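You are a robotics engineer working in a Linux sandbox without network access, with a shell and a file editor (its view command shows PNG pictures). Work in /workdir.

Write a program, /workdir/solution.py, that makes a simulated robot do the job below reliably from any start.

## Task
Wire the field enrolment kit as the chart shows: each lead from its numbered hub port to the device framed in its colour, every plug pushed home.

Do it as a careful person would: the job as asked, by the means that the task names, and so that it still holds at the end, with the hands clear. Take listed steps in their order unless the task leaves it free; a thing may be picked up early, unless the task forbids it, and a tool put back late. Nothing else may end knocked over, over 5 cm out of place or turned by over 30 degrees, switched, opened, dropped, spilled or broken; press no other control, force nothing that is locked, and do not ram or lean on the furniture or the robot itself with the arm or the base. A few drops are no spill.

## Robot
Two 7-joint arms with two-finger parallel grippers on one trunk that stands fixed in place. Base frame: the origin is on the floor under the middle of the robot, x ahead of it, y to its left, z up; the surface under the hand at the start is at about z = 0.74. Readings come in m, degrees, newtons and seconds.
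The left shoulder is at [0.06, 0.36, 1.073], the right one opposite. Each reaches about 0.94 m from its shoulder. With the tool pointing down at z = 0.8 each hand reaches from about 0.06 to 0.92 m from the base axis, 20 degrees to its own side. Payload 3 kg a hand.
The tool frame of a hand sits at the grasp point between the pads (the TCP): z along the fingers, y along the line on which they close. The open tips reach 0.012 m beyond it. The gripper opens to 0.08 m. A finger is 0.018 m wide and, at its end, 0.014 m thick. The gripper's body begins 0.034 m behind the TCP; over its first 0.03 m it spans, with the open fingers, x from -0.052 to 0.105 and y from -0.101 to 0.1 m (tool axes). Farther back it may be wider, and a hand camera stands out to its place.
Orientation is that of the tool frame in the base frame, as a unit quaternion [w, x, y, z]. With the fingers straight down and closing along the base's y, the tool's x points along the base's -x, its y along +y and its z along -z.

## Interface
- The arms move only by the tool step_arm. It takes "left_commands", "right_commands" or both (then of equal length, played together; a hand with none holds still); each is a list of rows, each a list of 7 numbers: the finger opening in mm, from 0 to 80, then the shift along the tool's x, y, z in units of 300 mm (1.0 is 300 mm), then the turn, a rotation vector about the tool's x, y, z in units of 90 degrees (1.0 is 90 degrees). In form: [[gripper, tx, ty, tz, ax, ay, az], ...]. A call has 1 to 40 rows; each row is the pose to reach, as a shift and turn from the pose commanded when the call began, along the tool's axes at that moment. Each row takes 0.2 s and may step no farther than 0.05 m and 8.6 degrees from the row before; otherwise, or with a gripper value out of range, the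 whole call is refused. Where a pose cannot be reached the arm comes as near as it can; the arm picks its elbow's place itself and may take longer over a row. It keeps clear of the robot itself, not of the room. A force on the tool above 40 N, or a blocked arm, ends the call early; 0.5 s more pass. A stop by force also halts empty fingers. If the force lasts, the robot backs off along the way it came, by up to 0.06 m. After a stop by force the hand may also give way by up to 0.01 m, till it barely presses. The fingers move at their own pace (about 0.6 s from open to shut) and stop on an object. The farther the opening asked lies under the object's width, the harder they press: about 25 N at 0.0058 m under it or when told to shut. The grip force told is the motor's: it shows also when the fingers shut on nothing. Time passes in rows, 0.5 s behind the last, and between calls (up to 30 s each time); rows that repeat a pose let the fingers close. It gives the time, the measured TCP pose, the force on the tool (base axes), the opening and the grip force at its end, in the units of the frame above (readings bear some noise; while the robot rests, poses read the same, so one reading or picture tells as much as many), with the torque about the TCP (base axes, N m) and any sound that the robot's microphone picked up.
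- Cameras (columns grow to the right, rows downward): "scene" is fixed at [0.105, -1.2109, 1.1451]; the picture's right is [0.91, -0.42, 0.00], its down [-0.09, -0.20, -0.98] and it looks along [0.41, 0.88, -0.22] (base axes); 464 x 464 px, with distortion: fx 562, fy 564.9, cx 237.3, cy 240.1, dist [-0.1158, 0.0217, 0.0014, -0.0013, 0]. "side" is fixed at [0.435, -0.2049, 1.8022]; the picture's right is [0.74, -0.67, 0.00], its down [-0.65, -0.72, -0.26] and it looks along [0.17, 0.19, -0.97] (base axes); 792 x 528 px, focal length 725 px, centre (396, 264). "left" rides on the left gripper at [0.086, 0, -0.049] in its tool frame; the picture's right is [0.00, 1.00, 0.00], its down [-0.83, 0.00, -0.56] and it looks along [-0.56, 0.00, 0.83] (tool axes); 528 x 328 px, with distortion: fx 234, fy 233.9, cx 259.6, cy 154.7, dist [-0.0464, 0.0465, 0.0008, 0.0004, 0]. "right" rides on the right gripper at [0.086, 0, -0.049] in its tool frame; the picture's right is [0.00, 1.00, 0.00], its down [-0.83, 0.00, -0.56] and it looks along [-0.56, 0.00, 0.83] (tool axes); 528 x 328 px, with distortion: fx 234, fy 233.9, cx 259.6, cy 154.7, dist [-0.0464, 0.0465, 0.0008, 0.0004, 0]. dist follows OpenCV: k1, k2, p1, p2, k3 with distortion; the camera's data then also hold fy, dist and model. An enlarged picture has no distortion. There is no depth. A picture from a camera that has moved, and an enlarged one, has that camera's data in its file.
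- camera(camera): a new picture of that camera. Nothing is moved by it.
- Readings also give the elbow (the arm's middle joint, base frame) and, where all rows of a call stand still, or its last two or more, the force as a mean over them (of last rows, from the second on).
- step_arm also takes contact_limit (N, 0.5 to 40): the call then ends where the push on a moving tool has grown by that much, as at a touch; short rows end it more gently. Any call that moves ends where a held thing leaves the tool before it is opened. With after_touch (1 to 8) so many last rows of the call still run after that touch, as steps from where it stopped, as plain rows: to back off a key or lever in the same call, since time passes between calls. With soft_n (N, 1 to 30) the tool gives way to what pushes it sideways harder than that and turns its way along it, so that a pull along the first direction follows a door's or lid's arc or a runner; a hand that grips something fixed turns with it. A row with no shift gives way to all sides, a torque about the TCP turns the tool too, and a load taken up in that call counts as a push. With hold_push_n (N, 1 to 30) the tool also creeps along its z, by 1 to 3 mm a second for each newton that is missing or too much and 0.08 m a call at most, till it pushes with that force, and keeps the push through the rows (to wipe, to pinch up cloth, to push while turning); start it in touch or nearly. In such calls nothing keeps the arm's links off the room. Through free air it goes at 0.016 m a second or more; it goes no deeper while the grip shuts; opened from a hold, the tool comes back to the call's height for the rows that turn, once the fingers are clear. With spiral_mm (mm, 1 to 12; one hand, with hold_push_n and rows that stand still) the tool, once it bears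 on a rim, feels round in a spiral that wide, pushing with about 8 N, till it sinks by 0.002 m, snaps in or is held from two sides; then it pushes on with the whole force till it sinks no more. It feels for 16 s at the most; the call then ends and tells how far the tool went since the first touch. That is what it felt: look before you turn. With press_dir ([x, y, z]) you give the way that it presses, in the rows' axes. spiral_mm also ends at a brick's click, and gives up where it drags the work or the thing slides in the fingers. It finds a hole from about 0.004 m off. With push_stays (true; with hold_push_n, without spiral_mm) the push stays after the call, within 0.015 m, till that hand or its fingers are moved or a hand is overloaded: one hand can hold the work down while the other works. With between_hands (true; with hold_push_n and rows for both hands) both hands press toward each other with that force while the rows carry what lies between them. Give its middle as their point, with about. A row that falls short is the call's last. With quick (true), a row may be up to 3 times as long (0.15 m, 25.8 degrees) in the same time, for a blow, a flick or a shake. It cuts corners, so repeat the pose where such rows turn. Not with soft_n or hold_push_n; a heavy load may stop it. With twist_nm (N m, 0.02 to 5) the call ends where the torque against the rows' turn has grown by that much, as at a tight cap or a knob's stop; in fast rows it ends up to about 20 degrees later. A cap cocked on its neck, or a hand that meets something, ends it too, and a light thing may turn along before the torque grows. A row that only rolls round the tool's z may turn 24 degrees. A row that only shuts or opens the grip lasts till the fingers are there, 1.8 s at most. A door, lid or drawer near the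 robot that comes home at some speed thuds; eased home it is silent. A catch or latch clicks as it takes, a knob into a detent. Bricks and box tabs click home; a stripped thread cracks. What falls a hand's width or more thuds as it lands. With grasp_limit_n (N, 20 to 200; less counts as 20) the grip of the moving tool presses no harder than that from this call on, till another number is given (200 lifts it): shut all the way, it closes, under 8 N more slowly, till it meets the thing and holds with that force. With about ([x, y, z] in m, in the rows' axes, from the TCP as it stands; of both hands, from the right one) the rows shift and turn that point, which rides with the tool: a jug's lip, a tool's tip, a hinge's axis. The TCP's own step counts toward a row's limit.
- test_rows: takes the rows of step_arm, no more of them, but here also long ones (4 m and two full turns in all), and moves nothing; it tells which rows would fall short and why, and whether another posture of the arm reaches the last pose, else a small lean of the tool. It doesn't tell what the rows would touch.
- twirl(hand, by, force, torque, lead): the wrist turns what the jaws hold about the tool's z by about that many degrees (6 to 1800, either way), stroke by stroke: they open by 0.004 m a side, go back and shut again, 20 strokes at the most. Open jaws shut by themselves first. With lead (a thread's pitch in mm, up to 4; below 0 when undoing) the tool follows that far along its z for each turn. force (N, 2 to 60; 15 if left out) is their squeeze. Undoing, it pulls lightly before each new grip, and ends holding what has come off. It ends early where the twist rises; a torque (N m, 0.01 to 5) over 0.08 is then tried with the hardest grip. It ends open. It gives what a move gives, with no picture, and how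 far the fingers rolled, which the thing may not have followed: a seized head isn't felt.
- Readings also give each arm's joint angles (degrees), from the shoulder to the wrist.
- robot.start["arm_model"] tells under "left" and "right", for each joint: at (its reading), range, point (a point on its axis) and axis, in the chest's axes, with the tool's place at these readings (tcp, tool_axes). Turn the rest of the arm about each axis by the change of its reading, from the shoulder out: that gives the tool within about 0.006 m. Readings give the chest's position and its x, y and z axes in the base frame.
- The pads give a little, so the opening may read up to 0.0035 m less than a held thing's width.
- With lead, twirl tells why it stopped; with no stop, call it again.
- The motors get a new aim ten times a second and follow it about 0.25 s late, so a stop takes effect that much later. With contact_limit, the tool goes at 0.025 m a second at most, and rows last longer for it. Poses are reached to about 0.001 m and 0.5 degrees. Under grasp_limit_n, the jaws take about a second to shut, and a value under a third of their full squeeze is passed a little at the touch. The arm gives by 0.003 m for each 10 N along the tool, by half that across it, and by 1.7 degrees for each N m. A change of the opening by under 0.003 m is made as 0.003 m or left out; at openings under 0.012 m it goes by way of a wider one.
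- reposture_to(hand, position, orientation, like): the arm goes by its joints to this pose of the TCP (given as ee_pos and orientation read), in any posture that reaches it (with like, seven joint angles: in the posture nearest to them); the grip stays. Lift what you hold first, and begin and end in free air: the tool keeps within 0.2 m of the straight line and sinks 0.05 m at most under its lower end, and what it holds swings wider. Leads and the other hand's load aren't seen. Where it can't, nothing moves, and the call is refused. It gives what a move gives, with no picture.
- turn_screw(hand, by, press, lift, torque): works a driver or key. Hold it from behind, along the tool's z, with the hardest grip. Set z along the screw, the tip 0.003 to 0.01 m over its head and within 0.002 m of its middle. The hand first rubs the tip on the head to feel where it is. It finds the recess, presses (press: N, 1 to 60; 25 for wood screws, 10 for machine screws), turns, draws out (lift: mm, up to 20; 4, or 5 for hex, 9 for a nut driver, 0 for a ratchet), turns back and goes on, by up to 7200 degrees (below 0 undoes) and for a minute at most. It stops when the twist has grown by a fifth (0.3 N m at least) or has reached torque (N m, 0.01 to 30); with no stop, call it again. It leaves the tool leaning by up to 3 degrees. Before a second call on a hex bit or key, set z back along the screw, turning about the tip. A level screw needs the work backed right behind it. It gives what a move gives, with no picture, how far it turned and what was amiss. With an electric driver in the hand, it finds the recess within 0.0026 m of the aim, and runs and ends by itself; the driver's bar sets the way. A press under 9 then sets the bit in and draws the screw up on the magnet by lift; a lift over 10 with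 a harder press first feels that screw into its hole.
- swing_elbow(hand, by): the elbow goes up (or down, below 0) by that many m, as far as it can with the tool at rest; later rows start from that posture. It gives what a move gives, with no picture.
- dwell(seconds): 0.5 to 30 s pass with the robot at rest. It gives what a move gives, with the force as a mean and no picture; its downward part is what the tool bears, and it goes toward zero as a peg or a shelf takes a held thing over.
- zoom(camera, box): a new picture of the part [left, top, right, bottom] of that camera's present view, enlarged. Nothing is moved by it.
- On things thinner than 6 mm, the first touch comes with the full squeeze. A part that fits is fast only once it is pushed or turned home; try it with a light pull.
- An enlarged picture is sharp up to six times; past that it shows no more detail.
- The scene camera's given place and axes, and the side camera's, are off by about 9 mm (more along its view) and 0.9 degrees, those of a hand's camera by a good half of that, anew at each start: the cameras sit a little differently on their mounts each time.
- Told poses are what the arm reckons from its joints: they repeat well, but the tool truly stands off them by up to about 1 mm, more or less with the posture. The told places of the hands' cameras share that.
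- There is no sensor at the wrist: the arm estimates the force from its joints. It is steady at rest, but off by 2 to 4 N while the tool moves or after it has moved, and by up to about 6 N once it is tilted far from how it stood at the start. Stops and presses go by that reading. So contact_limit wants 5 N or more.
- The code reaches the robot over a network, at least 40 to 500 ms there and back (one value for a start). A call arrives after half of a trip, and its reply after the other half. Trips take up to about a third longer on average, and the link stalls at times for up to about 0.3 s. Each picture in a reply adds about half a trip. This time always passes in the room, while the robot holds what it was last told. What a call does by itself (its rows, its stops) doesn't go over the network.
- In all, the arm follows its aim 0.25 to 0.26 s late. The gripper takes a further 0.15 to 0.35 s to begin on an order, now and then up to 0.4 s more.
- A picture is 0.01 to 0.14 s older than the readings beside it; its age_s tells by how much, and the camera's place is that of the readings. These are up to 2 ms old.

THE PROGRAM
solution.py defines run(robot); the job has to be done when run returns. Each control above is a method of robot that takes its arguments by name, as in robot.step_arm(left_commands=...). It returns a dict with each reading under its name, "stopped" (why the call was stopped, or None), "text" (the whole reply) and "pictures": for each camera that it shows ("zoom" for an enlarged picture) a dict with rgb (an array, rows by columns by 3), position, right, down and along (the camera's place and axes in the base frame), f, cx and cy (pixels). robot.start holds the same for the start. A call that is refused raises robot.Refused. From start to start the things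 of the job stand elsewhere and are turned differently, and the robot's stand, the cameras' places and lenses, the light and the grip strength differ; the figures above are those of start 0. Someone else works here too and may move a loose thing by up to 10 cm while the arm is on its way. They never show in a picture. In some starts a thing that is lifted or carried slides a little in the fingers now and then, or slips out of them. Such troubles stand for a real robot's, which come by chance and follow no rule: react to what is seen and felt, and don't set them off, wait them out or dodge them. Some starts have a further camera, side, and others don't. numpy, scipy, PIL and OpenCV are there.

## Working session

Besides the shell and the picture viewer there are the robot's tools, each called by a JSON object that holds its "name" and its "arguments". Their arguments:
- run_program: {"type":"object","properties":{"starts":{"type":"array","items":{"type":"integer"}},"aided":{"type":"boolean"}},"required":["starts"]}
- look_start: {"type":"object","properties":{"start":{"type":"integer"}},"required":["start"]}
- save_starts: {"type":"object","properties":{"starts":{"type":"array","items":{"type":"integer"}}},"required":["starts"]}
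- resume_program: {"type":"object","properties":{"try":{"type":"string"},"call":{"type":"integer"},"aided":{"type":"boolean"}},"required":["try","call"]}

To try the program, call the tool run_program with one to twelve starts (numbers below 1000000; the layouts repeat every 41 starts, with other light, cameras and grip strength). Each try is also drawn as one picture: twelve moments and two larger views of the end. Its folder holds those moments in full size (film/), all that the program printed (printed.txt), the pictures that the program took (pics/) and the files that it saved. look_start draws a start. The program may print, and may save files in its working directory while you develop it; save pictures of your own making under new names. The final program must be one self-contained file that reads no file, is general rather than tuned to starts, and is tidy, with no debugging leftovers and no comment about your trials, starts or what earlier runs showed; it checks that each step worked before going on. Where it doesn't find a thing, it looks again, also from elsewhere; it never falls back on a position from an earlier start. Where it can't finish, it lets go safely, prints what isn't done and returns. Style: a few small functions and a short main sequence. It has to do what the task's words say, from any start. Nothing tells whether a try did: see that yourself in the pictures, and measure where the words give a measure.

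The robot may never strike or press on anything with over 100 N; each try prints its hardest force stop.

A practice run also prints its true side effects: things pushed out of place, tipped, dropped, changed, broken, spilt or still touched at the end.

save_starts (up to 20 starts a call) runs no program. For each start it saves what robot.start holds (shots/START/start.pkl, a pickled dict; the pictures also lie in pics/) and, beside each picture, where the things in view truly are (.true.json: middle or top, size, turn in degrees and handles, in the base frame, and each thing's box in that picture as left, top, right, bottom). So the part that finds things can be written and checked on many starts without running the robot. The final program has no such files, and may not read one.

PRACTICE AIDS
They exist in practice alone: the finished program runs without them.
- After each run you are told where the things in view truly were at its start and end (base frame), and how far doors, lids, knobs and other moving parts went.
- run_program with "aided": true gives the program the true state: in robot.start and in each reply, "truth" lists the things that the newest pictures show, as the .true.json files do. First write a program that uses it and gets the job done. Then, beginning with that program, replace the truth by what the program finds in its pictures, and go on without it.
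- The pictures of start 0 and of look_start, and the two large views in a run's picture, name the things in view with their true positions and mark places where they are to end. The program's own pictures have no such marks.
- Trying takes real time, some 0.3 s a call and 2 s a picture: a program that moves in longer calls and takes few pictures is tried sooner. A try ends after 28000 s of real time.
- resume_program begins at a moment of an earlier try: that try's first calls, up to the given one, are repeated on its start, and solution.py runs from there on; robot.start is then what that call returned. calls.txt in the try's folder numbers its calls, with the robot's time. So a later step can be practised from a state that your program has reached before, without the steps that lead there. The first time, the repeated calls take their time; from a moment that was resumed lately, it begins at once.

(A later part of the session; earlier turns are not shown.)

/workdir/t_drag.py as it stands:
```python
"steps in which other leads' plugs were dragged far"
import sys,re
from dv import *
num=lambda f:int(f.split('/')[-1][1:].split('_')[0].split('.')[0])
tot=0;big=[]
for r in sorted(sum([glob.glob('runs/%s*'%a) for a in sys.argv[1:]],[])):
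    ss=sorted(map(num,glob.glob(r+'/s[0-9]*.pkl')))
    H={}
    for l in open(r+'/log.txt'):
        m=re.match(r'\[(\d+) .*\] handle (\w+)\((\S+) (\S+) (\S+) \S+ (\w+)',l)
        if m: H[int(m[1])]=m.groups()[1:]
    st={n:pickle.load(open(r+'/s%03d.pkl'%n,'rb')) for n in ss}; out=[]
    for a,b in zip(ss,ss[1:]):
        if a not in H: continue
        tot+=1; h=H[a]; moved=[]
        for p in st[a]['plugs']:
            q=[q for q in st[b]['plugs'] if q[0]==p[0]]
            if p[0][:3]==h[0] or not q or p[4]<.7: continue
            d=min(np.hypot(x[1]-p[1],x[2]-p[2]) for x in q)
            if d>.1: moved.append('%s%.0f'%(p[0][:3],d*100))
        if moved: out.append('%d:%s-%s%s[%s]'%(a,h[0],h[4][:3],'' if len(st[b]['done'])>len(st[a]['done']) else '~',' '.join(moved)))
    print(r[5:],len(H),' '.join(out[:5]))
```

{"name": "run_program", "arguments": {"starts": [15,17,19,20,23,24,26,27,29,30,31,32], "aided": true}}

```text
start 15: the program ran to its end; ended at 1318 s after 622 calls; force stops 0; side effects: none; picture: runs/028_start15/film.png
truly, at the start (base frame, m): red lead middle [0.562, -0.051, 0.743]; red plug middle [0.603, 0.216, 0.746], turned -1.0 degrees; red plug middle [0.527, -0.321, 0.746], turned 173.0 degrees; green lead middle [0.385, 0.122, 0.743]; green plug middle [0.383, 0.395, 0.745], turned 0.0 degrees; green plug middle [0.387, -0.15, 0.745], turned -180.0 degrees; orange lead middle [0.531, 0.087, 0.743]; orange plug middle [0.541, 0.359, 0.745], turned -2.0 degrees; orange plug middle [0.52, -0.186, 0.745], turned 178.0 degrees; yellow lead middle [0.456, -0.051, 0.743]; yellow plug middle [0.466, 0.221, 0.745], turned -3.0 degrees; yellow plug middle [0.441, -0.323, 0.745], turned 169.0 degrees; white lead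 middle [0.599, 0.013, 0.743]; white plug middle [0.617, 0.285, 0.745], turned -3.0 degrees; white plug middle [0.579, -0.259, 0.746], turned 175.0 degrees; blue lead middle [0.565, -0.089, 0.745]
truly, at the end (base frame, m): red lead middle [0.488, 0.294, 0.757]; red plug middle [0.62, 0.41, 0.78], turned -90.0 degrees; red plug middle [0.618, 0.164, 0.78], turned -90.0 degrees; green lead middle [0.491, 0.188, 0.76]; green plug middle [0.619, 0.328, 0.78], turned -90.0 degrees; green plug middle [0.619, 0.05, 0.78], turned -91.0 degrees; orange lead middle [0.483, 0.196, 0.756]; orange plug middle [0.619, 0.247, 0.78], turned -90.0 degrees; orange plug middle [0.619, 0.126, 0.779], turned -90.0 degrees; yellow lead middle [0.481, -0.061, 0.756]; yellow plug middle [0.619, 0.012, 0.78], turned -90.0 degrees; yellow plug middle [0.619, -0.147, 0.779], turned -90.0 degrees; white lead middle [0.5, -0.084, 0.755]; white plug middle [0.618, 0.087, 0.78], turned -86.0 degrees; white plug middle [0.619, -0.227, 0.78], turned -90.0 degrees; blue lead middle [0.514, -0.14, 0.758]
DONE []

start 17: the program ran to its end; ended at 1031 s after 510 calls; force stops 0; side effects: none; picture: runs/028_start17/film.png
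truly, at the start (base frame, m): red lead middle [0.599, -0.05, 0.743]; red plug middle [0.599, 0.223, 0.746], turned 0.0 degrees; red plug middle [0.599, -0.323, 0.746], turned 180.0 degrees; green lead middle [0.525, 0.03, 0.743]; green plug middle [0.554, 0.301, 0.745], turned -6.0 degrees; green plug middle [0.496, -0.241, 0.745], turned 174.0 degrees; orange lead middle [0.69, -0.149, 0.743]; orange plug middle [0.671, 0.122, 0.745], turned 4.0 degrees; orange plug middle [0.71, -0.42, 0.745], turned 179.0 degrees; yellow lead middle [0.725, -0.148, 0.744]; yellow plug middle [0.761, 0.119, 0.745], turned -8.0 degrees; yellow plug middle [0.666, -0.409, 0.745], turned 177.0 degrees; white lead middle [0.735, -0.039, 0.743]; white plug middle [0.741, 0.233, 0.745], turned -2.0 degrees; white plug middle [0.735, -0.312, 0.745], turned 179.0 degrees; blue lead middle [0.697, -0.051, 0.744]
truly, at the end (base frame, m): red lead middle [0.638, 0.191, 0.758]; red plug middle [0.769, 0.31, 0.78], turned -90.0 degrees; red plug middle [0.77, 0.064, 0.78], turned -90.0 degrees; green lead middle [0.641, 0.088, 0.76]; green plug middle [0.769, 0.228, 0.78], turned -90.0 degrees; green plug middle [0.768, -0.05, 0.78], turned -91.0 degrees; orange lead middle [0.634, 0.073, 0.754]; orange plug middle [0.769, 0.147, 0.78], turned -90.0 degrees; orange plug middle [0.769, 0.024, 0.779], turned -87.0 degrees; yellow lead middle [0.646, -0.199, 0.757]; yellow plug middle [0.769, -0.088, 0.78], turned -91.0 degrees; yellow plug middle [0.769, -0.247, 0.78], turned -89.0 degrees; white lead middle [0.65, -0.172, 0.757]; white plug middle [0.769, -0.012, 0.78], turned -90.0 degrees; white plug middle [0.769, -0.327, 0.78], turned -90.0 degrees; blue lead middle [0.646, -0.307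, 0.758]
DONE []

start 19: the program ran to its end; ended at 1563 s after 744 calls; force stops 0; side effects: none; picture: runs/028_start19/film.png
truly, at the start (base frame, m): red lead middle [0.382, 0.178, 0.743]; red plug middle [0.355, 0.448, 0.746], turned 4.0 degrees; red plug middle [0.393, -0.094, 0.746], turned -176.0 degrees; green lead middle [0.327, 0.13, 0.743]; green plug middle [0.322, 0.403, 0.745], turned 1.0 degrees; green plug middle [0.332, -0.142, 0.745], turned -179.0 degrees; orange lead middle [0.526, 0.211, 0.743]; orange plug middle [0.503, 0.482, 0.745], turned 5.0 degrees; orange plug middle [0.548, -0.061, 0.745], turned -173.0 degrees; yellow lead middle [0.43, 0.163, 0.743]; yellow plug middle [0.42, 0.435, 0.745], turned 2.0 degrees; yellow plug middle [0.439, -0.109, 0.745], turned -178.0 degrees; white lead middle [0.554, 0.104, 0.743]; white plug middle [0.535, 0.376, 0.745], turned 4.0 degrees; white plug middle [0.57, -0.168, 0.745], turned 180.0 degrees; blue lead middle [0.51, -0.004, 0.743]
truly, at the end (base frame, m): red lead middle [0.447, 0.313, 0.757]; red plug middle [0.57, 0.46, 0.78], turned -90.0 degrees; red plug middle [0.568, 0.213, 0.779], turned -88.0 degrees; green lead middle [0.442, 0.238, 0.759]; green plug middle [0.569, 0.378, 0.78], turned -90.0 degrees; green plug middle [0.569, 0.1, 0.78], turned -90.0 degrees; orange lead middle [0.434, 0.256, 0.755]; orange plug middle [0.569, 0.297, 0.78], turned -90.0 degrees; orange plug middle [0.569, 0.176, 0.78], turned -90.0 degrees; yellow lead middle [0.432, -0.01, 0.756]; yellow plug middle [0.569, 0.062, 0.78], turned -90.0 degrees; yellow plug middle [0.569, -0.097, 0.78], turned -90.0 degrees; white lead middle [0.45, -0.027, 0.756]; white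 plug middle [0.569, 0.138, 0.78], turned -90.0 degrees; white plug middle [0.569, -0.177, 0.78], turned -90.0 degrees; blue lead middle [0.458, -0.216, 0.749]
Not done: the blue lead is not home in its device socket.
DONE [('blue', 'device')]

start 20: the program ran to its end; ended at 1498 s after 644 calls; force stops 1, the hardest at 40 N; side effects: none; picture: runs/028_start20/film.png
truly, at the start (base frame, m): red lead middle [0.408, -0.016, 0.743]; red plug middle [0.421, 0.257, 0.746], turned -3.0 degrees; red plug middle [0.395, -0.288, 0.746], turned 177.0 degrees; green lead middle [0.309, -0.084, 0.743]; green plug middle [0.324, 0.188, 0.745], turned -3.0 degrees; green plug middle [0.293, -0.356, 0.745], turned 177.0 degrees; orange lead middle [0.478, -0.092, 0.743]; orange plug middle [0.487, 0.18, 0.745], turned -2.0 degrees; orange plug middle [0.469, -0.364, 0.745], turned 178.0 degrees; yellow lead middle [0.444, -0.085, 0.743]; yellow plug middle [0.452, 0.188, 0.745], turned -2.0 degrees; yellow plug middle [0.436, -0.357, 0.745], turned 178.0 degrees; white lead middle [0.533, -0.193, 0.743]; white plug middle [0.523, 0.08, 0.745], turned 1.0 degrees; white plug middle [0.543, -0.465, 0.745], turned -178.0 degrees; blue lead middle [0.497, -0.185, 0.743]
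truly, at the end (base frame, m): red lead middle [0.438, 0.135, 0.757]; red plug middle [0.57, 0.26, 0.78], turned -90.0 degrees; red plug middle [0.57, 0.014, 0.78], turned -90.0 degrees; green lead middle [0.442, 0.037, 0.76]; green plug middle [0.569, 0.178, 0.78], turned -90.0 degrees; green plug middle [0.569, -0.1, 0.779], turned -90.0 degrees; orange lead middle [0.433, 0.051, 0.756]; orange plug middle [0.569, 0.097, 0.78], turned -90.0 degrees; orange plug middle [0.569, -0.024, 0.78], turned -90.0 degrees; yellow lead middle [0.432, -0.222, 0.755]; yellow plug middle [0.569, -0.138, 0.78], turned -90.0 degrees; yellow plug middle [0.569, -0.298, 0.779], turned -89.0 degrees; white lead middle [0.456, -0.231, 0.757]; white plug middle [0.569, -0.062, 0.78], turned -91.0 degrees; white plug middle [0.568, -0.377, 0.78], turned -89.0 degrees; blue lead middle [0.44, -0.347, 0.756]
DONE []

start 23: the program ran to its end; ended at 1033 s after 493 calls; force stops 0; side effects: none; picture: runs/028_start23/film.png
truly, at the start (base frame, m): red lead middle [0.429, -0.006, 0.743]; red plug middle [0.419, 0.267, 0.746], turned 2.0 degrees; red plug middle [0.439, -0.278, 0.746], turned -178.0 degrees; green lead middle [0.349, -0.106, 0.743]; green plug middle [0.358, 0.166, 0.745], turned 1.0 degrees; green plug middle [0.339, -0.378, 0.745], turned 178.0 degrees; orange lead middle [0.532, 0.004, 0.743]; orange plug middle [0.547, 0.275, 0.745], turned 0.0 degrees; orange plug middle [0.514, -0.267, 0.745], turned 176.0 degrees; yellow lead middle [0.496, -0.084, 0.743]; yellow plug middle [0.516, 0.187, 0.746], turned -12.0 degrees; yellow plug middle [0.492, -0.357, 0.745], turned 179.0 degrees; white lead middle [0.585, -0.136, 0.743];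 white plug middle [0.616, 0.134, 0.745], turned -7.0 degrees; white plug middle [0.555, -0.407, 0.745], turned 174.0 degrees; blue lead middle [0.54, -0.008, 0.745]
truly, at the end (base frame, m): red lead middle [0.487, 0.134, 0.757]; red plug middle [0.619, 0.26, 0.779], turned -90.0 degrees; red plug middle [0.62, 0.014, 0.78], turned -90.0 degrees; green lead middle [0.492, 0.037, 0.76]; green plug middle [0.619, 0.178, 0.78], turned -90.0 degrees; green plug middle [0.619, -0.1, 0.78], turned -90.0 degrees; orange lead middle [0.483, 0.055, 0.755]; orange plug middle [0.619, 0.097, 0.779], turned -91.0 degrees; orange plug middle [0.618, -0.024, 0.78], turned -90.0 degrees; yellow lead middle [0.504, -0.258, 0.756]; yellow plug middle [0.618, -0.138, 0.779], turned -91.0 degrees; yellow plug middle [0.619, -0.298, 0.78], turned -89.0 degrees; white lead middle [0.5, -0.232, 0.758]; white plug middle [0.619, -0.062, 0.78], turned -89.0 degrees; white plug middle [0.619, -0.377, 0.78], turned -90.0 degrees; blue lead middle [0.501, -0.343, 0.756]
DONE []

start 24: the program ran to its end; ended at 1263 s after 576 calls; force stops 0; side effects: none; picture: runs/028_start24/film.png
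truly, at the start (base frame, m): red lead middle [0.639, -0.133, 0.743]; red plug middle [0.593, 0.134, 0.746], turned 2.0 degrees; red plug middle [0.685, -0.402, 0.746], turned -173.0 degrees; green lead middle [0.517, -0.039, 0.743]; green plug middle [0.528, 0.234, 0.745], turned -2.0 degrees; green plug middle [0.506, -0.311, 0.745], turned 178.0 degrees; orange lead middle [0.645, 0.045, 0.743]; orange plug middle [0.633, 0.317, 0.745], turned 2.0 degrees; orange plug middle [0.627, -0.223, 0.746], turned 161.0 degrees; yellow lead middle [0.618, -0.061, 0.743]; yellow plug middle [0.625, 0.211, 0.745], turned 0.0 degrees; yellow plug middle [0.612, -0.333, 0.745], turned 178.0 degrees; white lead middle [0.745, -0.021, 0.743]; white plug middle [0.732, 0.251, 0.745], turned 3.0 degrees; white plug middle [0.757, -0.294, 0.745], turned -177.0 degrees; blue lead middle [0.695, -0.05, 0.743]
truly, at the end (base frame, m): red lead middle [0.639, 0.198, 0.757]; red plug middle [0.77, 0.31, 0.78], turned -90.0 degrees; red plug middle [0.769, 0.064, 0.78], turned -90.0 degrees; green lead middle [0.641, 0.087, 0.76]; green plug middle [0.769, 0.228, 0.78], turned -90.0 degrees; green plug middle [0.769, -0.05, 0.78], turned -91.0 degrees; orange lead middle [0.633, 0.096, 0.757]; orange plug middle [0.769, 0.147, 0.78], turned -91.0 degrees; orange plug middle [0.769, 0.026, 0.78], turned -90.0 degrees; yellow lead middle [0.634, -0.152, 0.757]; yellow plug middle [0.769, -0.087, 0.78], turned -94.0 degrees; yellow plug middle [0.769, -0.247, 0.78], turned -90.0 degrees; white lead middle [0.65, -0.17, 0.756]; white plug middle [0.769, -0.012, 0.78], turned -90.0 degrees; white plug middle [0.769, -0.327, 0.78], turned -90.0 degrees; blue lead middle [0.638, -0.291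, 0.756]
DONE []

start 26: the program ran to its end; ended at 1137 s after 543 calls; force stops 0; side effects: none; picture: runs/028_start26/film.png
truly, at the start (base frame, m): red lead middle [0.587, -0.005, 0.744]; red plug middle [0.573, 0.255, 0.746], turned -16.0 degrees; red plug middle [0.655, -0.263, 0.746], turned -176.0 degrees; green lead middle [0.404, -0.041, 0.743]; green plug middle [0.39, 0.231, 0.745], turned 3.0 degrees; green plug middle [0.418, -0.313, 0.745], turned -177.0 degrees; orange lead middle [0.588, -0.008, 0.743]; orange plug middle [0.648, 0.256, 0.745], turned -21.0 degrees; orange plug middle [0.551, -0.278, 0.745], turned 171.0 degrees; yellow lead middle [0.531, -0.098, 0.743]; yellow plug middle [0.538, 0.174, 0.745], turned -2.0 degrees; yellow plug middle [0.524, -0.37, 0.745], turned 179.0 degrees; white lead middle [0.615, -0.102, 0.743]; white plug middle [0.639, 0.168, 0.745], turned -2.0 degrees; white plug middle [0.611, -0.373, 0.745], turned -176.0 degrees; blue lead middle [0.59, -0.203, 0.743]
truly, at the end (base frame, m): red lead middle [0.537, 0.134, 0.758]; red plug middle [0.669, 0.26, 0.78], turned -90.0 degrees; red plug middle [0.669, 0.014, 0.78], turned -90.0 degrees; green lead middle [0.542, 0.037, 0.76]; green plug middle [0.668, 0.178, 0.78], turned -90.0 degrees; green plug middle [0.669, -0.1, 0.78], turned -90.0 degrees; orange lead middle [0.542, 0.075, 0.758]; orange plug middle [0.668, 0.097, 0.78], turned -91.0 degrees; orange plug middle [0.669, -0.024, 0.78], turned -90.0 degrees; yellow lead middle [0.546, -0.259, 0.758]; yellow plug middle [0.669, -0.138, 0.78], turned -90.0 degrees; yellow plug middle [0.669, -0.297, 0.78], turned -90.0 degrees; white lead middle [0.55, -0.221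, 0.756]; white plug middle [0.669, -0.062, 0.779], turned -90.0 degrees; white plug middle [0.668, -0.377, 0.78], turned -90.0 degrees; blue lead middle [0.538, -0.342, 0.757]
DONE []

start 27: the program ran to its end; ended at 1712 s after 816 calls; force stops 2, the hardest at 60 N; side effects: none; picture: runs/028_start27/film.png
truly, at the start (base frame, m): red lead middle [0.549, 0.05, 0.743]; red plug middle [0.549, 0.323, 0.746], turned 0.0 degrees; red plug middle [0.549, -0.223, 0.746], turned 180.0 degrees; green lead middle [0.504, 0.154, 0.743]; green plug middle [0.522, 0.426, 0.745], turned -4.0 degrees; green plug middle [0.487, -0.118, 0.745], turned 176.0 degrees; orange lead middle [0.648, 0.129, 0.743]; orange plug middle [0.693, 0.397, 0.745], turned -4.0 degrees; orange plug middle [0.605, -0.14, 0.745], turned 168.0 degrees; yellow lead middle [0.671, 0.106, 0.747]; yellow plug middle [0.626, 0.373, 0.746], turned 3.0 degrees; yellow plug middle [0.716, -0.161, 0.745], turned -177.0 degrees; white lead middle [0.691, 0.007, 0.743]; white plug middle [0.664, 0.273, 0.747], turned 20.0 degrees; white plug middle [0.705, -0.262, 0.745], turned -175.0 degrees; blue lead middle [0.621, -0.038, 0.743]
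truly, at the end (base frame, m): red lead middle [0.644, 0.208, 0.775]; red plug middle [0.719, 0.409, 0.78], turned -86.0 degrees; red plug middle [0.719, 0.163, 0.78], turned -87.0 degrees; green lead middle [0.601, 0.208, 0.759]; green plug middle [0.719, 0.328, 0.78], turned -90.0 degrees; green plug middle [0.718, 0.049, 0.78], turned -89.0 degrees; orange lead middle [0.639, 0.12, 0.771]; orange plug middle [0.713, 0.247, 0.776], turned -91.0 degrees; orange plug middle [0.718, 0.124, 0.779], turned -85.0 degrees; yellow lead middle [0.625, -0.03, 0.765]; yellow plug middle [0.719, 0.012, 0.781], turned 90.0 degrees; yellow plug middle [0.719, -0.147, 0.779], turned -89.0 degrees; white lead middle [0.625, -0.046, 0.757]; white plug middle [0.719, 0.088, 0.78], turned -90.0 degrees; white plug middle [0.719, -0.227, 0.78], turned -90.0 degrees; blue lead middle [0.589, -0.196, 0.755]
DONE []

start 29: the program ran to its end; ended at 1546 s after 718 calls; force stops 4, the hardest at 49 N; side effects: none; picture: runs/028_start29/film.png
truly, at the start (base frame, m): red lead middle [0.549, -0.05, 0.743]; red plug middle [0.549, 0.223, 0.746], turned 0.0 degrees; red plug middle [0.549, -0.323, 0.746], turned 180.0 degrees; green lead middle [0.508, 0.042, 0.743]; green plug middle [0.496, 0.303, 0.745], turned 19.0 degrees; green plug middle [0.468, -0.222, 0.745], turned -177.0 degrees; orange lead middle [0.622, -0.046, 0.743]; orange plug middle [0.624, 0.227, 0.745], turned 0.0 degrees; orange plug middle [0.621, -0.318, 0.745], turned 180.0 degrees; yellow lead middle [0.694, -0.157, 0.743]; yellow plug middle [0.72, 0.114, 0.745], turned -5.0 degrees; yellow plug middle [0.679, -0.428, 0.745], turned 177.0 degrees; white lead middle [0.698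, -0.048, 0.743]; white plug middle [0.671, 0.222, 0.745], turned 7.0 degrees; white plug middle [0.719, -0.317, 0.745], turned 172.0 degrees; blue lead middle [0.712, 0.03, 0.744]
truly, at the end (base frame, m): red lead middle [0.587, 0.187, 0.757]; red plug middle [0.72, 0.31, 0.78], turned -90.0 degrees; red plug middle [0.718, 0.064, 0.78], turned -90.0 degrees; green lead middle [0.592, 0.085, 0.76]; green plug middle [0.719, 0.228, 0.78], turned -90.0 degrees; green plug middle [0.719, -0.05, 0.78], turned -90.0 degrees; orange lead middle [0.595, 0.123, 0.757]; orange plug middle [0.719, 0.147, 0.78], turned -90.0 degrees; orange plug middle [0.719, 0.026, 0.78], turned -90.0 degrees; yellow lead middle [0.593, -0.201, 0.757]; yellow plug middle [0.719, -0.088, 0.78], turned -91.0 degrees; yellow plug middle [0.719, -0.247, 0.78], turned -89.0 degrees; white lead middle [0.599, -0.173, 0.757]; white plug middle [0.719, -0.012, 0.78], turned -90.0 degrees; white plug middle [0.719, -0.327, 0.78], turned -90.0 degrees; blue lead middle [0.589, -0.299, 0.754]
DONE []

start 30: the program ran to its end; ended at 1067 s after 561 calls; force stops 0; side effects: none; picture: runs/028_start30/film.png
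truly, at the start (base frame, m): red lead middle [0.629, 0.101, 0.743]; red plug middle [0.674, 0.37, 0.746], turned -10.0 degrees; red plug middle [0.583, -0.168, 0.746], turned 170.0 degrees; green lead middle [0.546, -0.083, 0.743]; green plug middle [0.525, 0.188, 0.745], turned 5.0 degrees; green plug middle [0.57, -0.353, 0.745], turned -175.0 degrees; orange lead middle [0.734, -0.074, 0.743]; orange plug middle [0.757, 0.196, 0.745], turned 0.0 degrees; orange plug middle [0.704, -0.344, 0.745], turned 175.0 degrees; yellow lead middle [0.651, 0.079, 0.743]; yellow plug middle [0.626, 0.341, 0.745], turned -13.0 degrees; yellow plug middle [0.635, -0.179, 0.745], turned 156.0 degrees; white lead middle [0.703, 0.015, 0.743]; white plug middle [0.685, 0.285, 0.745], turned 8.0 degrees; white plug middle [0.727, -0.255, 0.746], turned -166.0 degrees; blue lead middle [0.727, -0.113, 0.744]
truly, at the end (base frame, m): red lead middle [0.638, 0.236, 0.758]; red plug middle [0.77, 0.36, 0.78], turned -90.0 degrees; red plug middle [0.77, 0.114, 0.78], turned -90.0 degrees; green lead middle [0.642, 0.136, 0.761]; green plug middle [0.77, 0.278, 0.78], turned -90.0 degrees; green plug middle [0.769, 0.0, 0.78], turned -90.0 degrees; orange lead middle [0.632, 0.147, 0.756]; orange plug middle [0.769, 0.197, 0.78], turned -91.0 degrees; orange plug middle [0.769, 0.075, 0.78], turned -90.0 degrees; yellow lead middle [0.631, -0.113, 0.756]; yellow plug middle [0.769, -0.038, 0.78], turned -90.0 degrees; yellow plug middle [0.768, -0.197, 0.78], turned -89.0 degrees; white lead middle [0.649, -0.125, 0.756]; white plug middle [0.769, 0.037, 0.78], turned -88.0 degrees; white plug middle [0.769, -0.277, 0.78], turned -90.0 degrees; blue lead middle [0.696, -0.195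, 0.756]
DONE []

start 31: the program ran to its end; ended at 1545 s after 653 calls; force stops 0; side effects: none; picture: runs/028_start31/film.png
truly, at the start (base frame, m): red lead middle [0.449, 0.0, 0.743]; red plug middle [0.449, 0.273, 0.746], turned 0.0 degrees; red plug middle [0.449, -0.273, 0.746], turned 180.0 degrees; green lead middle [0.361, -0.107, 0.743]; green plug middle [0.343, 0.165, 0.745], turned 4.0 degrees; green plug middle [0.378, -0.379, 0.745], turned -176.0 degrees; orange lead middle [0.545, 0.084, 0.743]; orange plug middle [0.496, 0.352, 0.745], turned 11.0 degrees; orange plug middle [0.578, -0.185, 0.745], turned 179.0 degrees; yellow lead middle [0.49, -0.021, 0.743]; yellow plug middle [0.495, 0.251, 0.745], turned -1.0 degrees; yellow plug middle [0.485, -0.293, 0.745], turned 179.0 degrees; white lead middle [0.6, 0.018, 0.743]; white plug middle [0.588, 0.29, 0.745], turned 2.0 degrees; white plug middle [0.61, -0.254, 0.745], turned -178.0 degrees; blue lead middle [0.556, -0.095, 0.743]
truly, at the end (base frame, m): red lead middle [0.487, 0.235, 0.758]; red plug middle [0.619, 0.36, 0.78], turned -90.0 degrees; red plug middle [0.62, 0.114, 0.78], turned -90.0 degrees; green lead middle [0.49, 0.137, 0.761]; green plug middle [0.618, 0.278, 0.78], turned -90.0 degrees; green plug middle [0.619, 0.0, 0.78], turned -91.0 degrees; orange lead middle [0.482, 0.145, 0.757]; orange plug middle [0.62, 0.197, 0.78], turned -90.0 degrees; orange plug middle [0.619, 0.076, 0.78], turned -90.0 degrees; yellow lead middle [0.492, -0.153, 0.758]; yellow plug middle [0.619, -0.038, 0.78], turned -90.0 degrees; yellow plug middle [0.619, -0.197, 0.78], turned -90.0 degrees; white lead middle [0.499, -0.121, 0.758]; white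 plug middle [0.619, 0.038, 0.78], turned -90.0 degrees; white plug middle [0.619, -0.277, 0.78], turned -90.0 degrees; blue lead middle [0.488, -0.241, 0.757]
DONE []

start 32: the program ran to its end; ended at 1241 s after 599 calls; force stops 0; side effects: none; picture: runs/028_start32/film.png
truly, at the start (base frame, m): red lead middle [0.447, 0.185, 0.743]; red plug middle [0.442, 0.458, 0.746], turned 1.0 degrees; red plug middle [0.452, -0.088, 0.746], turned -179.0 degrees; green lead middle [0.356, 0.08, 0.743]; green plug middle [0.408, 0.342, 0.745], turned -16.0 degrees; green plug middle [0.372, -0.187, 0.745], turned -175.0 degrees; orange lead middle [0.524, 0.137, 0.743]; orange plug middle [0.521, 0.41, 0.745], turned 0.0 degrees; orange plug middle [0.54, -0.135, 0.745], turned -174.0 degrees; yellow lead middle [0.502, -0.024, 0.743]; yellow plug middle [0.466, 0.246, 0.745], turned 8.0 degrees; yellow plug middle [0.538, -0.294, 0.745], turned -172.0 degrees; white lead middle [0.612, 0.025, 0.743]; white plug middle [0.623, 0.297, 0.745], turned -2.0 degrees; white plug middle [0.6, -0.247, 0.745], turned 178.0 degrees; blue lead middle [0.601, 0.19, 0.743]
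truly, at the end (base frame, m): red lead middle [0.487, 0.336, 0.757]; red plug middle [0.62, 0.46, 0.779], turned -90.0 degrees; red plug middle [0.62, 0.214, 0.78], turned -90.0 degrees; green lead middle [0.491, 0.238, 0.76]; green plug middle [0.619, 0.378, 0.78], turned -90.0 degrees; green plug middle [0.619, 0.101, 0.779], turned -92.0 degrees; orange lead middle [0.494, 0.271, 0.757]; orange plug middle [0.619, 0.297, 0.78], turned -90.0 degrees; orange plug middle [0.619, 0.176, 0.78], turned -90.0 degrees; yellow lead middle [0.49, -0.046, 0.757]; yellow plug middle [0.619, 0.062, 0.78], turned -90.0 degrees; yellow plug middle [0.619, -0.097, 0.78], turned -90.0 degrees; white lead middle [0.499, -0.019, 0.758]; white plug middle [0.619, 0.138, 0.78], turned -90.0 degrees; white plug middle [0.619, -0.177, 0.78], turned -90.0 degrees; blue lead middle [0.489, -0.146, 0.756]
DONE []
```

```bash
cd /workdir && python3 t_drag.py 028 && python3 sm.py 028_start19 && python3 sm.py 028_start27
```

```text
028_start15 31 132:blu-dev~[red11 red10] 224:blu-hub[red22 red18 ora11 ora10]
028_start17 26 238:ora-hub[yel11]
028_start19 28 209:red-hub[pur16 pur24] 231:pur-dev~[red14]
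028_start20 28 
028_start23 23 
028_start24 30 
028_start26 27 
028_start27 42 
028_start29 35 
028_start30 29 209:red-hub[yel10]
028_start31 32 
028_start32 28 281:ora-hub[whi11]
== runs/028_start19 28 attempts; real 2453 s
   34 gre(-262 303 90) dev A l p32 b9 s0 reach op16.4 lay-262,520,93 SLIP
   54 gre(-249 335 92) dev A l p14 b44 s180 op3.1 lay-244,520,94
   68 red(-229 348 93) dev A l p14 b6 s0 op11.2 lay-199,520,95
   84 pur(-205 -267 -87) dev A l p14 b6 s0 op19.2 lay-226,-520,-87
   100 yel(-145 -208 -87) dev A l p14 b6 s0 op16.4 lay-181,-505,-75
   116 ora(-81 382 95) dev A l p25 b0 s-90 op28.9 lay-118,520,93
   130 blu(-53 -377 -82) dev A r p25 b0 s90 op28.9 lay-118,-520,-50
   146 whi(-10 -268 -89) dev A r p25 b0 s90 op28.9 lay-118,-446,-50
   162 whi(-113 -457 -67) dev A r p14 b6 s0 op16.1 lay-136,-431,-64
   178 whi(-136 -434 -65) dev A r p14 b10 s0 op16.4 lay-118,-461,-63
   194 whi(-24 63 83) hub A r p25 b0 s-90 op28.9 lay-136,-45,75
   209 red(-194 -37 -75) hub  l p14 b6 s0 op11.2 h2.0/8 IN
   231 pur(-215 -366 -97) dev A r p14 b6 s0 op19.2 lay-235,-520,-94
   247 blu(-98 5 80) hub  r p25 b0 s-90 op28.9 lay-199,-30,82
   264 blu(-193 -19 98) hub  l p25 b0 s-90 op28.9 lay-118,-45,100
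   294 blu(-117 -44 97) hub  r p14 b6 s0 op14.3 h-0.5/3 IN
   332 ora(-49 -20 -79) hub  r p25 b0 s90 op28.9 lay-118,-59,-80
   359 ora(-117 -59 -83) hub  l p14 b6 s0 op16.4 h0.8/0 IN
   392 pur(-142 14 72) hub  r p14 b6 s0 op19.5 h1.8/-3 IN
   427 whi(-163 -18 90) hub  r p14 b6 s0 op16.1 h0.0/0 IN
   462 yel(-179 36 93) hub  r p14 b6 s0 op16.4 h1.0/-1 IN
   498 gre(-250 -25 -93) hub  l p14 b6 s0 op16.4 h0.0/0 IN
   534 yel(-183 -495 -87) dev  r p14 b6 s0 op16.4 h0.8/0 IN
   570 ora(-113 495 90) dev  l p14 b10 s0 op16.4 h0.3/0 IN
   603 whi(-126 -435 -78) dev  l p14 b6 s0 op16.4 h-0.7/0 IN
   638 gre(-253 397 82) dev  l p14 b6 s0 op16.4 h-0.2/0 IN
   672 red(-209 413 62) dev  l p14 b10 s0 op11.2 h0.0/0 IN
   707 pur(-241 -460 -80) dev  r p28 b10 s0 op19.2 h0.0/3 IN
== runs/028_start27 42 attempts; real 4244 s
   34 pur(-284 -257 -96) dev A r p14 b6 s0 op19.1 lay-262,-520,-96
   48 gre(-213 377 88) dev A l p14 b6 s0 op16.1 lay-217,520,87
   62 red(-185 271 88) dev A l p14 b6 s0 op11.0 lay-172,520,92
   76 blu(-116 -362 -89) dev A r p14 b6 s0 op14.3 lay-208,-520,-93
   90 ora(-41 346 84) dev A l p25 b0 s-90 op28.8 lay-118,520,87
   106 whi(-26 -313 -79) dev A r p25 b0 s90 op28.8 lay-154,-520,-85
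   120 yel(-15 -220 -67) dev A r p14 b96 s35 op2.3 lay-118,-475,-64
   135 ora(-112 473 95) dev A l p14 b10 s0 op16.1 lay-127,520,99
   149 blu(-195 -466 -103) dev A r p14 b10 s0 op14.0 lay-217,-520,-96
   163 ora(-122 467 93) dev A l p23 b7 s0 op16.1 lay-127,520,95
   177 blu(-208 -473 -102) dev A r p14 b6 s0 op14.3 lay-199,-520,-100
   191 yel(-78 -418 -56) dev A r p25 b0 s90 op28.8 lay-118,-431,-53
   205 yel(-118 -431 -61) dev A r p14 b6 s0 op16.1 lay-217,-461,-58
   219 red(-182 -28 -90) hub  l p14 b6 s0 op11.0 h0.5/-1 IN
   244 blu(-167 19 98) hub  r p25 b0 s-90 op28.8 lay-190,0,100
   259 ora(-179 -79 -113) hub  l p14 b6 s0 op16.3 h2.8/-1 IN
   281 whi(-144 -469 -91) dev A r p14 b6 s0 op16.1 lay-145,-520,-91
   295 blu(-187 3 102) hub  r p14 b6 s0 op14.3 h0.8/0 IN
   316 pur(-256 25 91) hub  r p14 b6 s0 op19.1 h0.0/0 IN
   338 yel(-80 86 97) hub  l p25 b0 s-90 op28.8 lay-145,30,100
   353 yel(-145 42 126) hub  r p14 b6 s0 op18.9 lay-145,0,100
   370 yel(-146 21 147) hub  r p23 b7 s0 op16.3 h6.0/0 h-0.5/-3 FAIL lay-145,-30,100
   404 yel(-164 11 51) hub  l p14 b6 s0 op10.3 lay-163,45,85(side)
   419 yel(-160 39 56) hub  r p14 b6 s0 op10.3 lay-217,45,93(side) rolled1
   442 yel(-202 36 67) hub  r p14 b10 s0 op10.1 lay-199,0,91(side) rolled-1
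   467 whi(-111 34 78) hub  r p14 b6 s0 op16.1 h0.0/1 IN
   490 gre(-242 -29 -87) hub  l p14 b6 s0 op16.1 h0.3/0 IN
   511 yel(-195 -390 -100) dev A r p23 b7 s0 op16.1 lay-145,-520,-100
   536 ora(-153 193 85) dev  l p14 b6 s0 op16.1 h0.5/0 IN
   567 yel(-137 -461 -87) dev A r p14 b6 s0 op16.3 lay-136,-520,-86
   581 yel(-136 -481 -89) dev  r p14 b10 s0 op16.3 h3.3/-8 IN
   601 whi(-140 -435 -81) dev  r p23 b7 s0 op16.1 h0.0/0 IN
   622 gre(-224 433 88) dev  l p23 b7 s0 op16.1 h0.0/0 IN
   642 blu(-199 -538 -90) dev  r p23 b7 s0 op14.3 h0.3/0 IN
   662 red(-171 532 81) dev  l p23 b7 s0 op11.0 h0.3/1 IN
   686 pur(-270 -459 -76) dev  r p28 b10 s0 op19.1 h0.3/-1 IN
   707 yel(-153 18 80) hub  l p14 b6 s0 op10.3 lay-145,193,106(side) FORCE
   725 yel(-117 146 34) hub  r p30 b0 s25 op10.3 lay-136,30,40
   746 yel(-148 101 79) hub  l p23 b7 s0 op10.3 lay-118,238,101(side)
   761 yel(-123 213 84) hub  l p14 b10 s0 op19.1 lay-118,163,104(side)
   776 yel(-117 165 84) hub  l p14 b6 s0 op16.1 FORCE FAIL lay-154,0,85
   793 yel(-138 110 73) hub  r p14 b6 s0 op16.1 h1.3/-3 IN
```

```bash
cd /workdir && python3 ends.py 0.75 028
```

```text
(no output)
```

View /workdir/v/m.png

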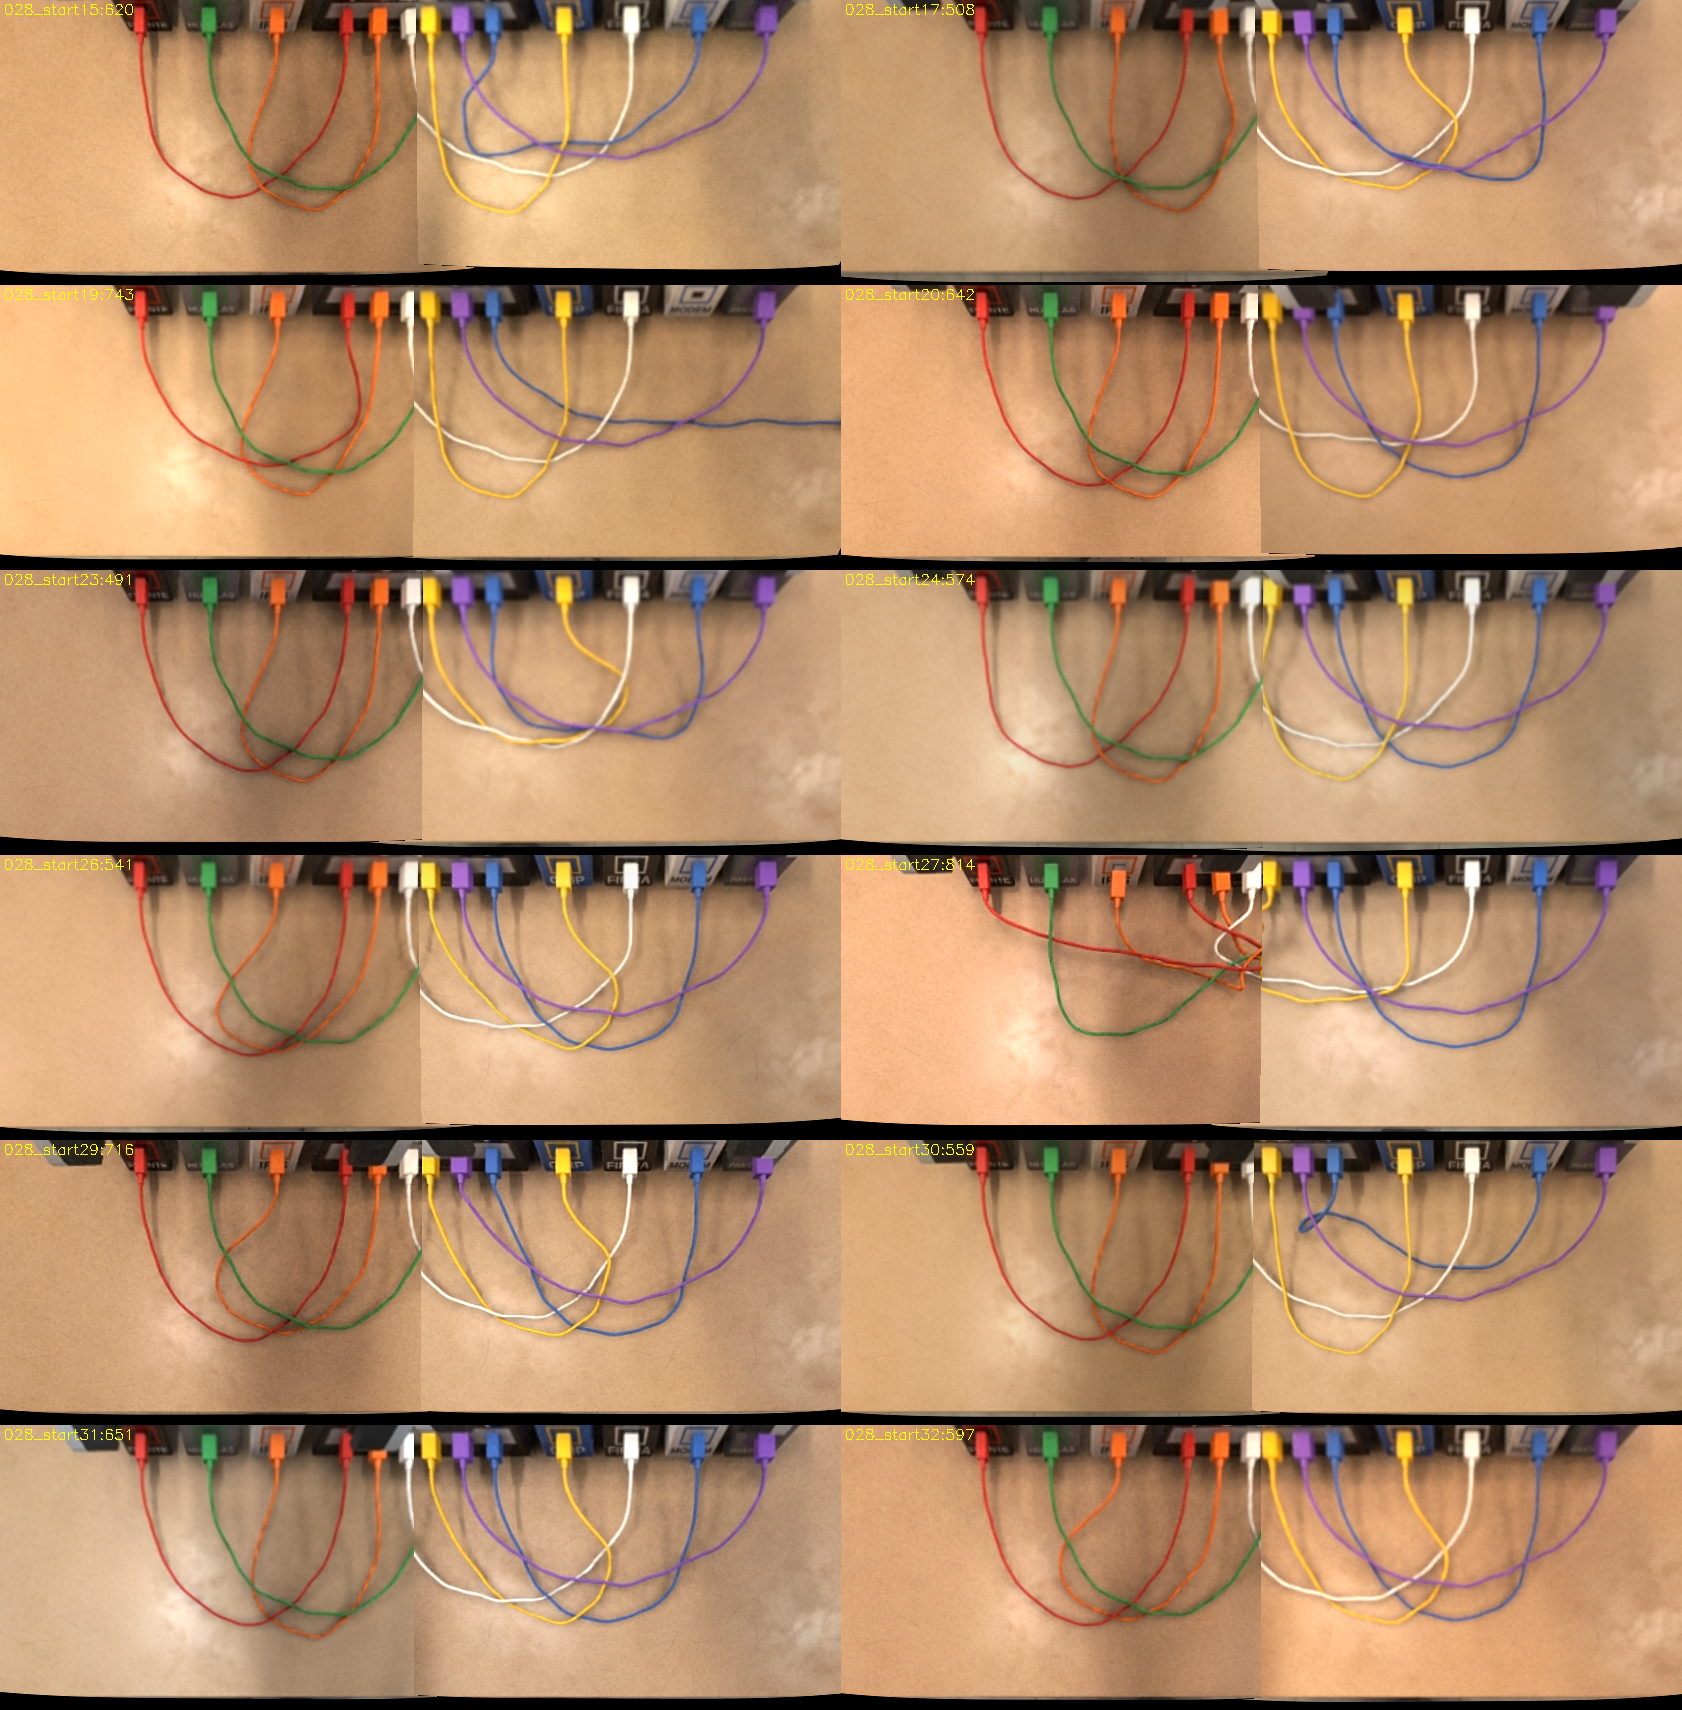

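```bash
cd /workdir && cat lg.sh; grep -n -i "pop\|force\|STOP" runs/028_start27/log.txt | cut -c1-190 | tail -22; python3 ends.py 0.8 028_start27:34 028_start27:120 028_start27:135 028_start27:191 028_start27:219 028_start27:259 028_start27:338 028_start27:353 028_start27:370 028_start27:404 028_start27:467 028_start27:707
```

```text
#!/bin/bash
# lg.sh RUN [from to]: condensed log
cd /workdir; for r in $([ -d runs/$1 ] && echo runs/$1 || ls -d runs/$1*); do [ -d $r ] || continue; echo "== $r"; awk -F'[[ ]' -v a=${2:-0} -v b=${3:-99999} '!/^\[/ || ($2>=a && $2<=b)' $([ -f $r/log.txt ] && echo $r/log.txt || echo $r/printed.txt) | sed -E 's/ t=[0-9]+ r=([0-9]+)\]/ \1]/; s/\.0([ )])/\1/g; s/ +/ /g' | cut -c1-${W:-230}; done
299:[388 t=820 r=1782]      r to (-22.0 -38.0 49.1 0.0 22.6 0.0) at (-27.7 -37.4 48.8 -0.1 22.5 -0.1) F [ 1. -0. -0.] op 16.3 STOP
312:[398 t=853 r=1907]      r to (-143.1 -37.0 14.6) at (-140.8 -36.7 35.2 99.4 22.7 -0.2) F [2. 1. 1.] op 16.3 STOP
336:[428 t=922 r=2074]      r to (-216.6 38.6 14.4) at (-216.1 38.5 17.3 92.3 13.8 0.0) F [ 1. -1.  4.] op 10.3 STOP
356:[458 t=989 r=2217]      r to (-208.2 4.7 19.3) at (-207.7 4.5 25.5 0.7 33.8 -0.1) F [ 1. -1.  0.] op 31.3 STOP
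369:[478 t=1032 r=2301]      r to (-21.0 38.0 49.2 0.0 13.9 0.0) at (-26.9 38.6 49.2 -0.2 13.8 0.1) F [ 0. -0. -1.] op 16.1 STOP
387:[501 t=1080 r=2403]      l to (-21.0 0.0 52.5 0.0 14.1 0.0) at (-26.4 0.6 52.7 0.3 14.0 -0.2) F [ 3. -2. -1.] op 16.1 STOP
416:[546 t=1171 r=2651]      l to (-21.0 197.2 52.3 0.0 14.1 0.0) at (-27.4 197.7 52.3 -0.1 13.8 0.0) F [-1. -3. -2.] op 16.1 STOP
445:[591 t=1256 r=2838]      r to (-25.6 -197.7 45.6 0.0 22.5 0.0) at (-29.6 -197.0 44.9 0.1 22.3 -0.1) F [ 2.  0. -0.] op 16.3 STOP
462:[611 t=1289 r=2915]      r to (-22.0 -277.5 50.8 0.0 22.8 0.0) at (-28.0 -276.9 50.4 0.4 22.7 0.0) F [ 0. -0. -2.] op 16.1 STOP
480:[632 t=1322 r=2989]      l to (-22.0 278.3 50.5 0.0 22.8 0.0) at (-28.2 278.0 50.6 0.1 22.8 -0.1) F [ 0. -2. -2.] op 16.1 STOP
497:[652 t=1356 r=3070]      r to (-22.0 -357.4 49.0 0.0 23.2 0.0) at (-26.3 -357.1 49.1 -0.0 23.3 0.0) F [ 1. -1. -1.] op 14.3 STOP
514:[672 t=1388 r=3128]      l to (-22.0 360.2 49.3 0.0 23.0 0.0) at (-30.1 360.4 49.9 -0.2 23.1 0.2) F [-1. -1. -0.] op 11.0 STOP
532:[696 t=1431 r=3198]      r to (-25.0 -437.2 49.7 0.0 28.2 0.0) at (-32.0 -437.3 49.3 0.2 28.0 0.3) F [3. 0. 1.] op 19.1 STOP
552:[719 t=1483 r=3431]       > stopped in row 13 (left hand): the force on the tool passed its limit at 50 N (the readings are from after the stop); the commanded pose is now the me
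553:[719 t=1483 r=3431]      l to (-165.0 250.0 280.0 0.0 -15.0 0.0) at (-152.5 218.8 212.9 33.4 -5.8 -2.3) F [ 3. -5. -7.] op 74.7 STOP
565:[735 t=1522 r=3562]      r to (-136.0 29.7 70.0 65.0 30.2 0.0) at (-131.7 54.1 69.8 65.2 30.2 -0.1) F [5. 4. 1.] op 10.3 STOP
567:[737 t=1528 r=3629]      r to (-124.9 93.3 20.0) at (-125.5 93.6 23.2 65.1 30.0 -0.0) F [ 1. -0.  4.] op 10.3 STOP
602:[784 t=1650 r=4000]       > stopped in row 13 (left hand): the force on the tool passed its limit at 60 N (the readings are from after the stop); the commanded pose is now the me
603:[784 t=1650 r=4000]      l to (-52.0 -38.0 49.6 0.0 14.3 0.0) at (-109.8 35.3 59.8 14.8 15.7 1.4) F [ 4.  4. -2.] op 16.1 STOP
607:[785 t=1652 r=4017]      l to (-154.5 -6.0 65.1 85.0 14.3 0.0) at (-117.9 37.0 63.7 27.9 16.0 1.4) F [ 7.  3. -1.] op 16.1 STOP
609:[787 t=1656 r=4064]      l to (-115.2 35.4 15.1) at (-113.1 37.6 31.4 28.1 16.2 0.9) F [ 1.  2. -1.] op 16.1 STOP
620:[804 t=1690 r=4203]      r to (-21.0 -38.0 53.5 0.0 13.8 0.0) at (-26.3 -37.9 54.1 0.2 13.8 -0.0) F [ 0.  1. -1.] op 16.1 STOP
```

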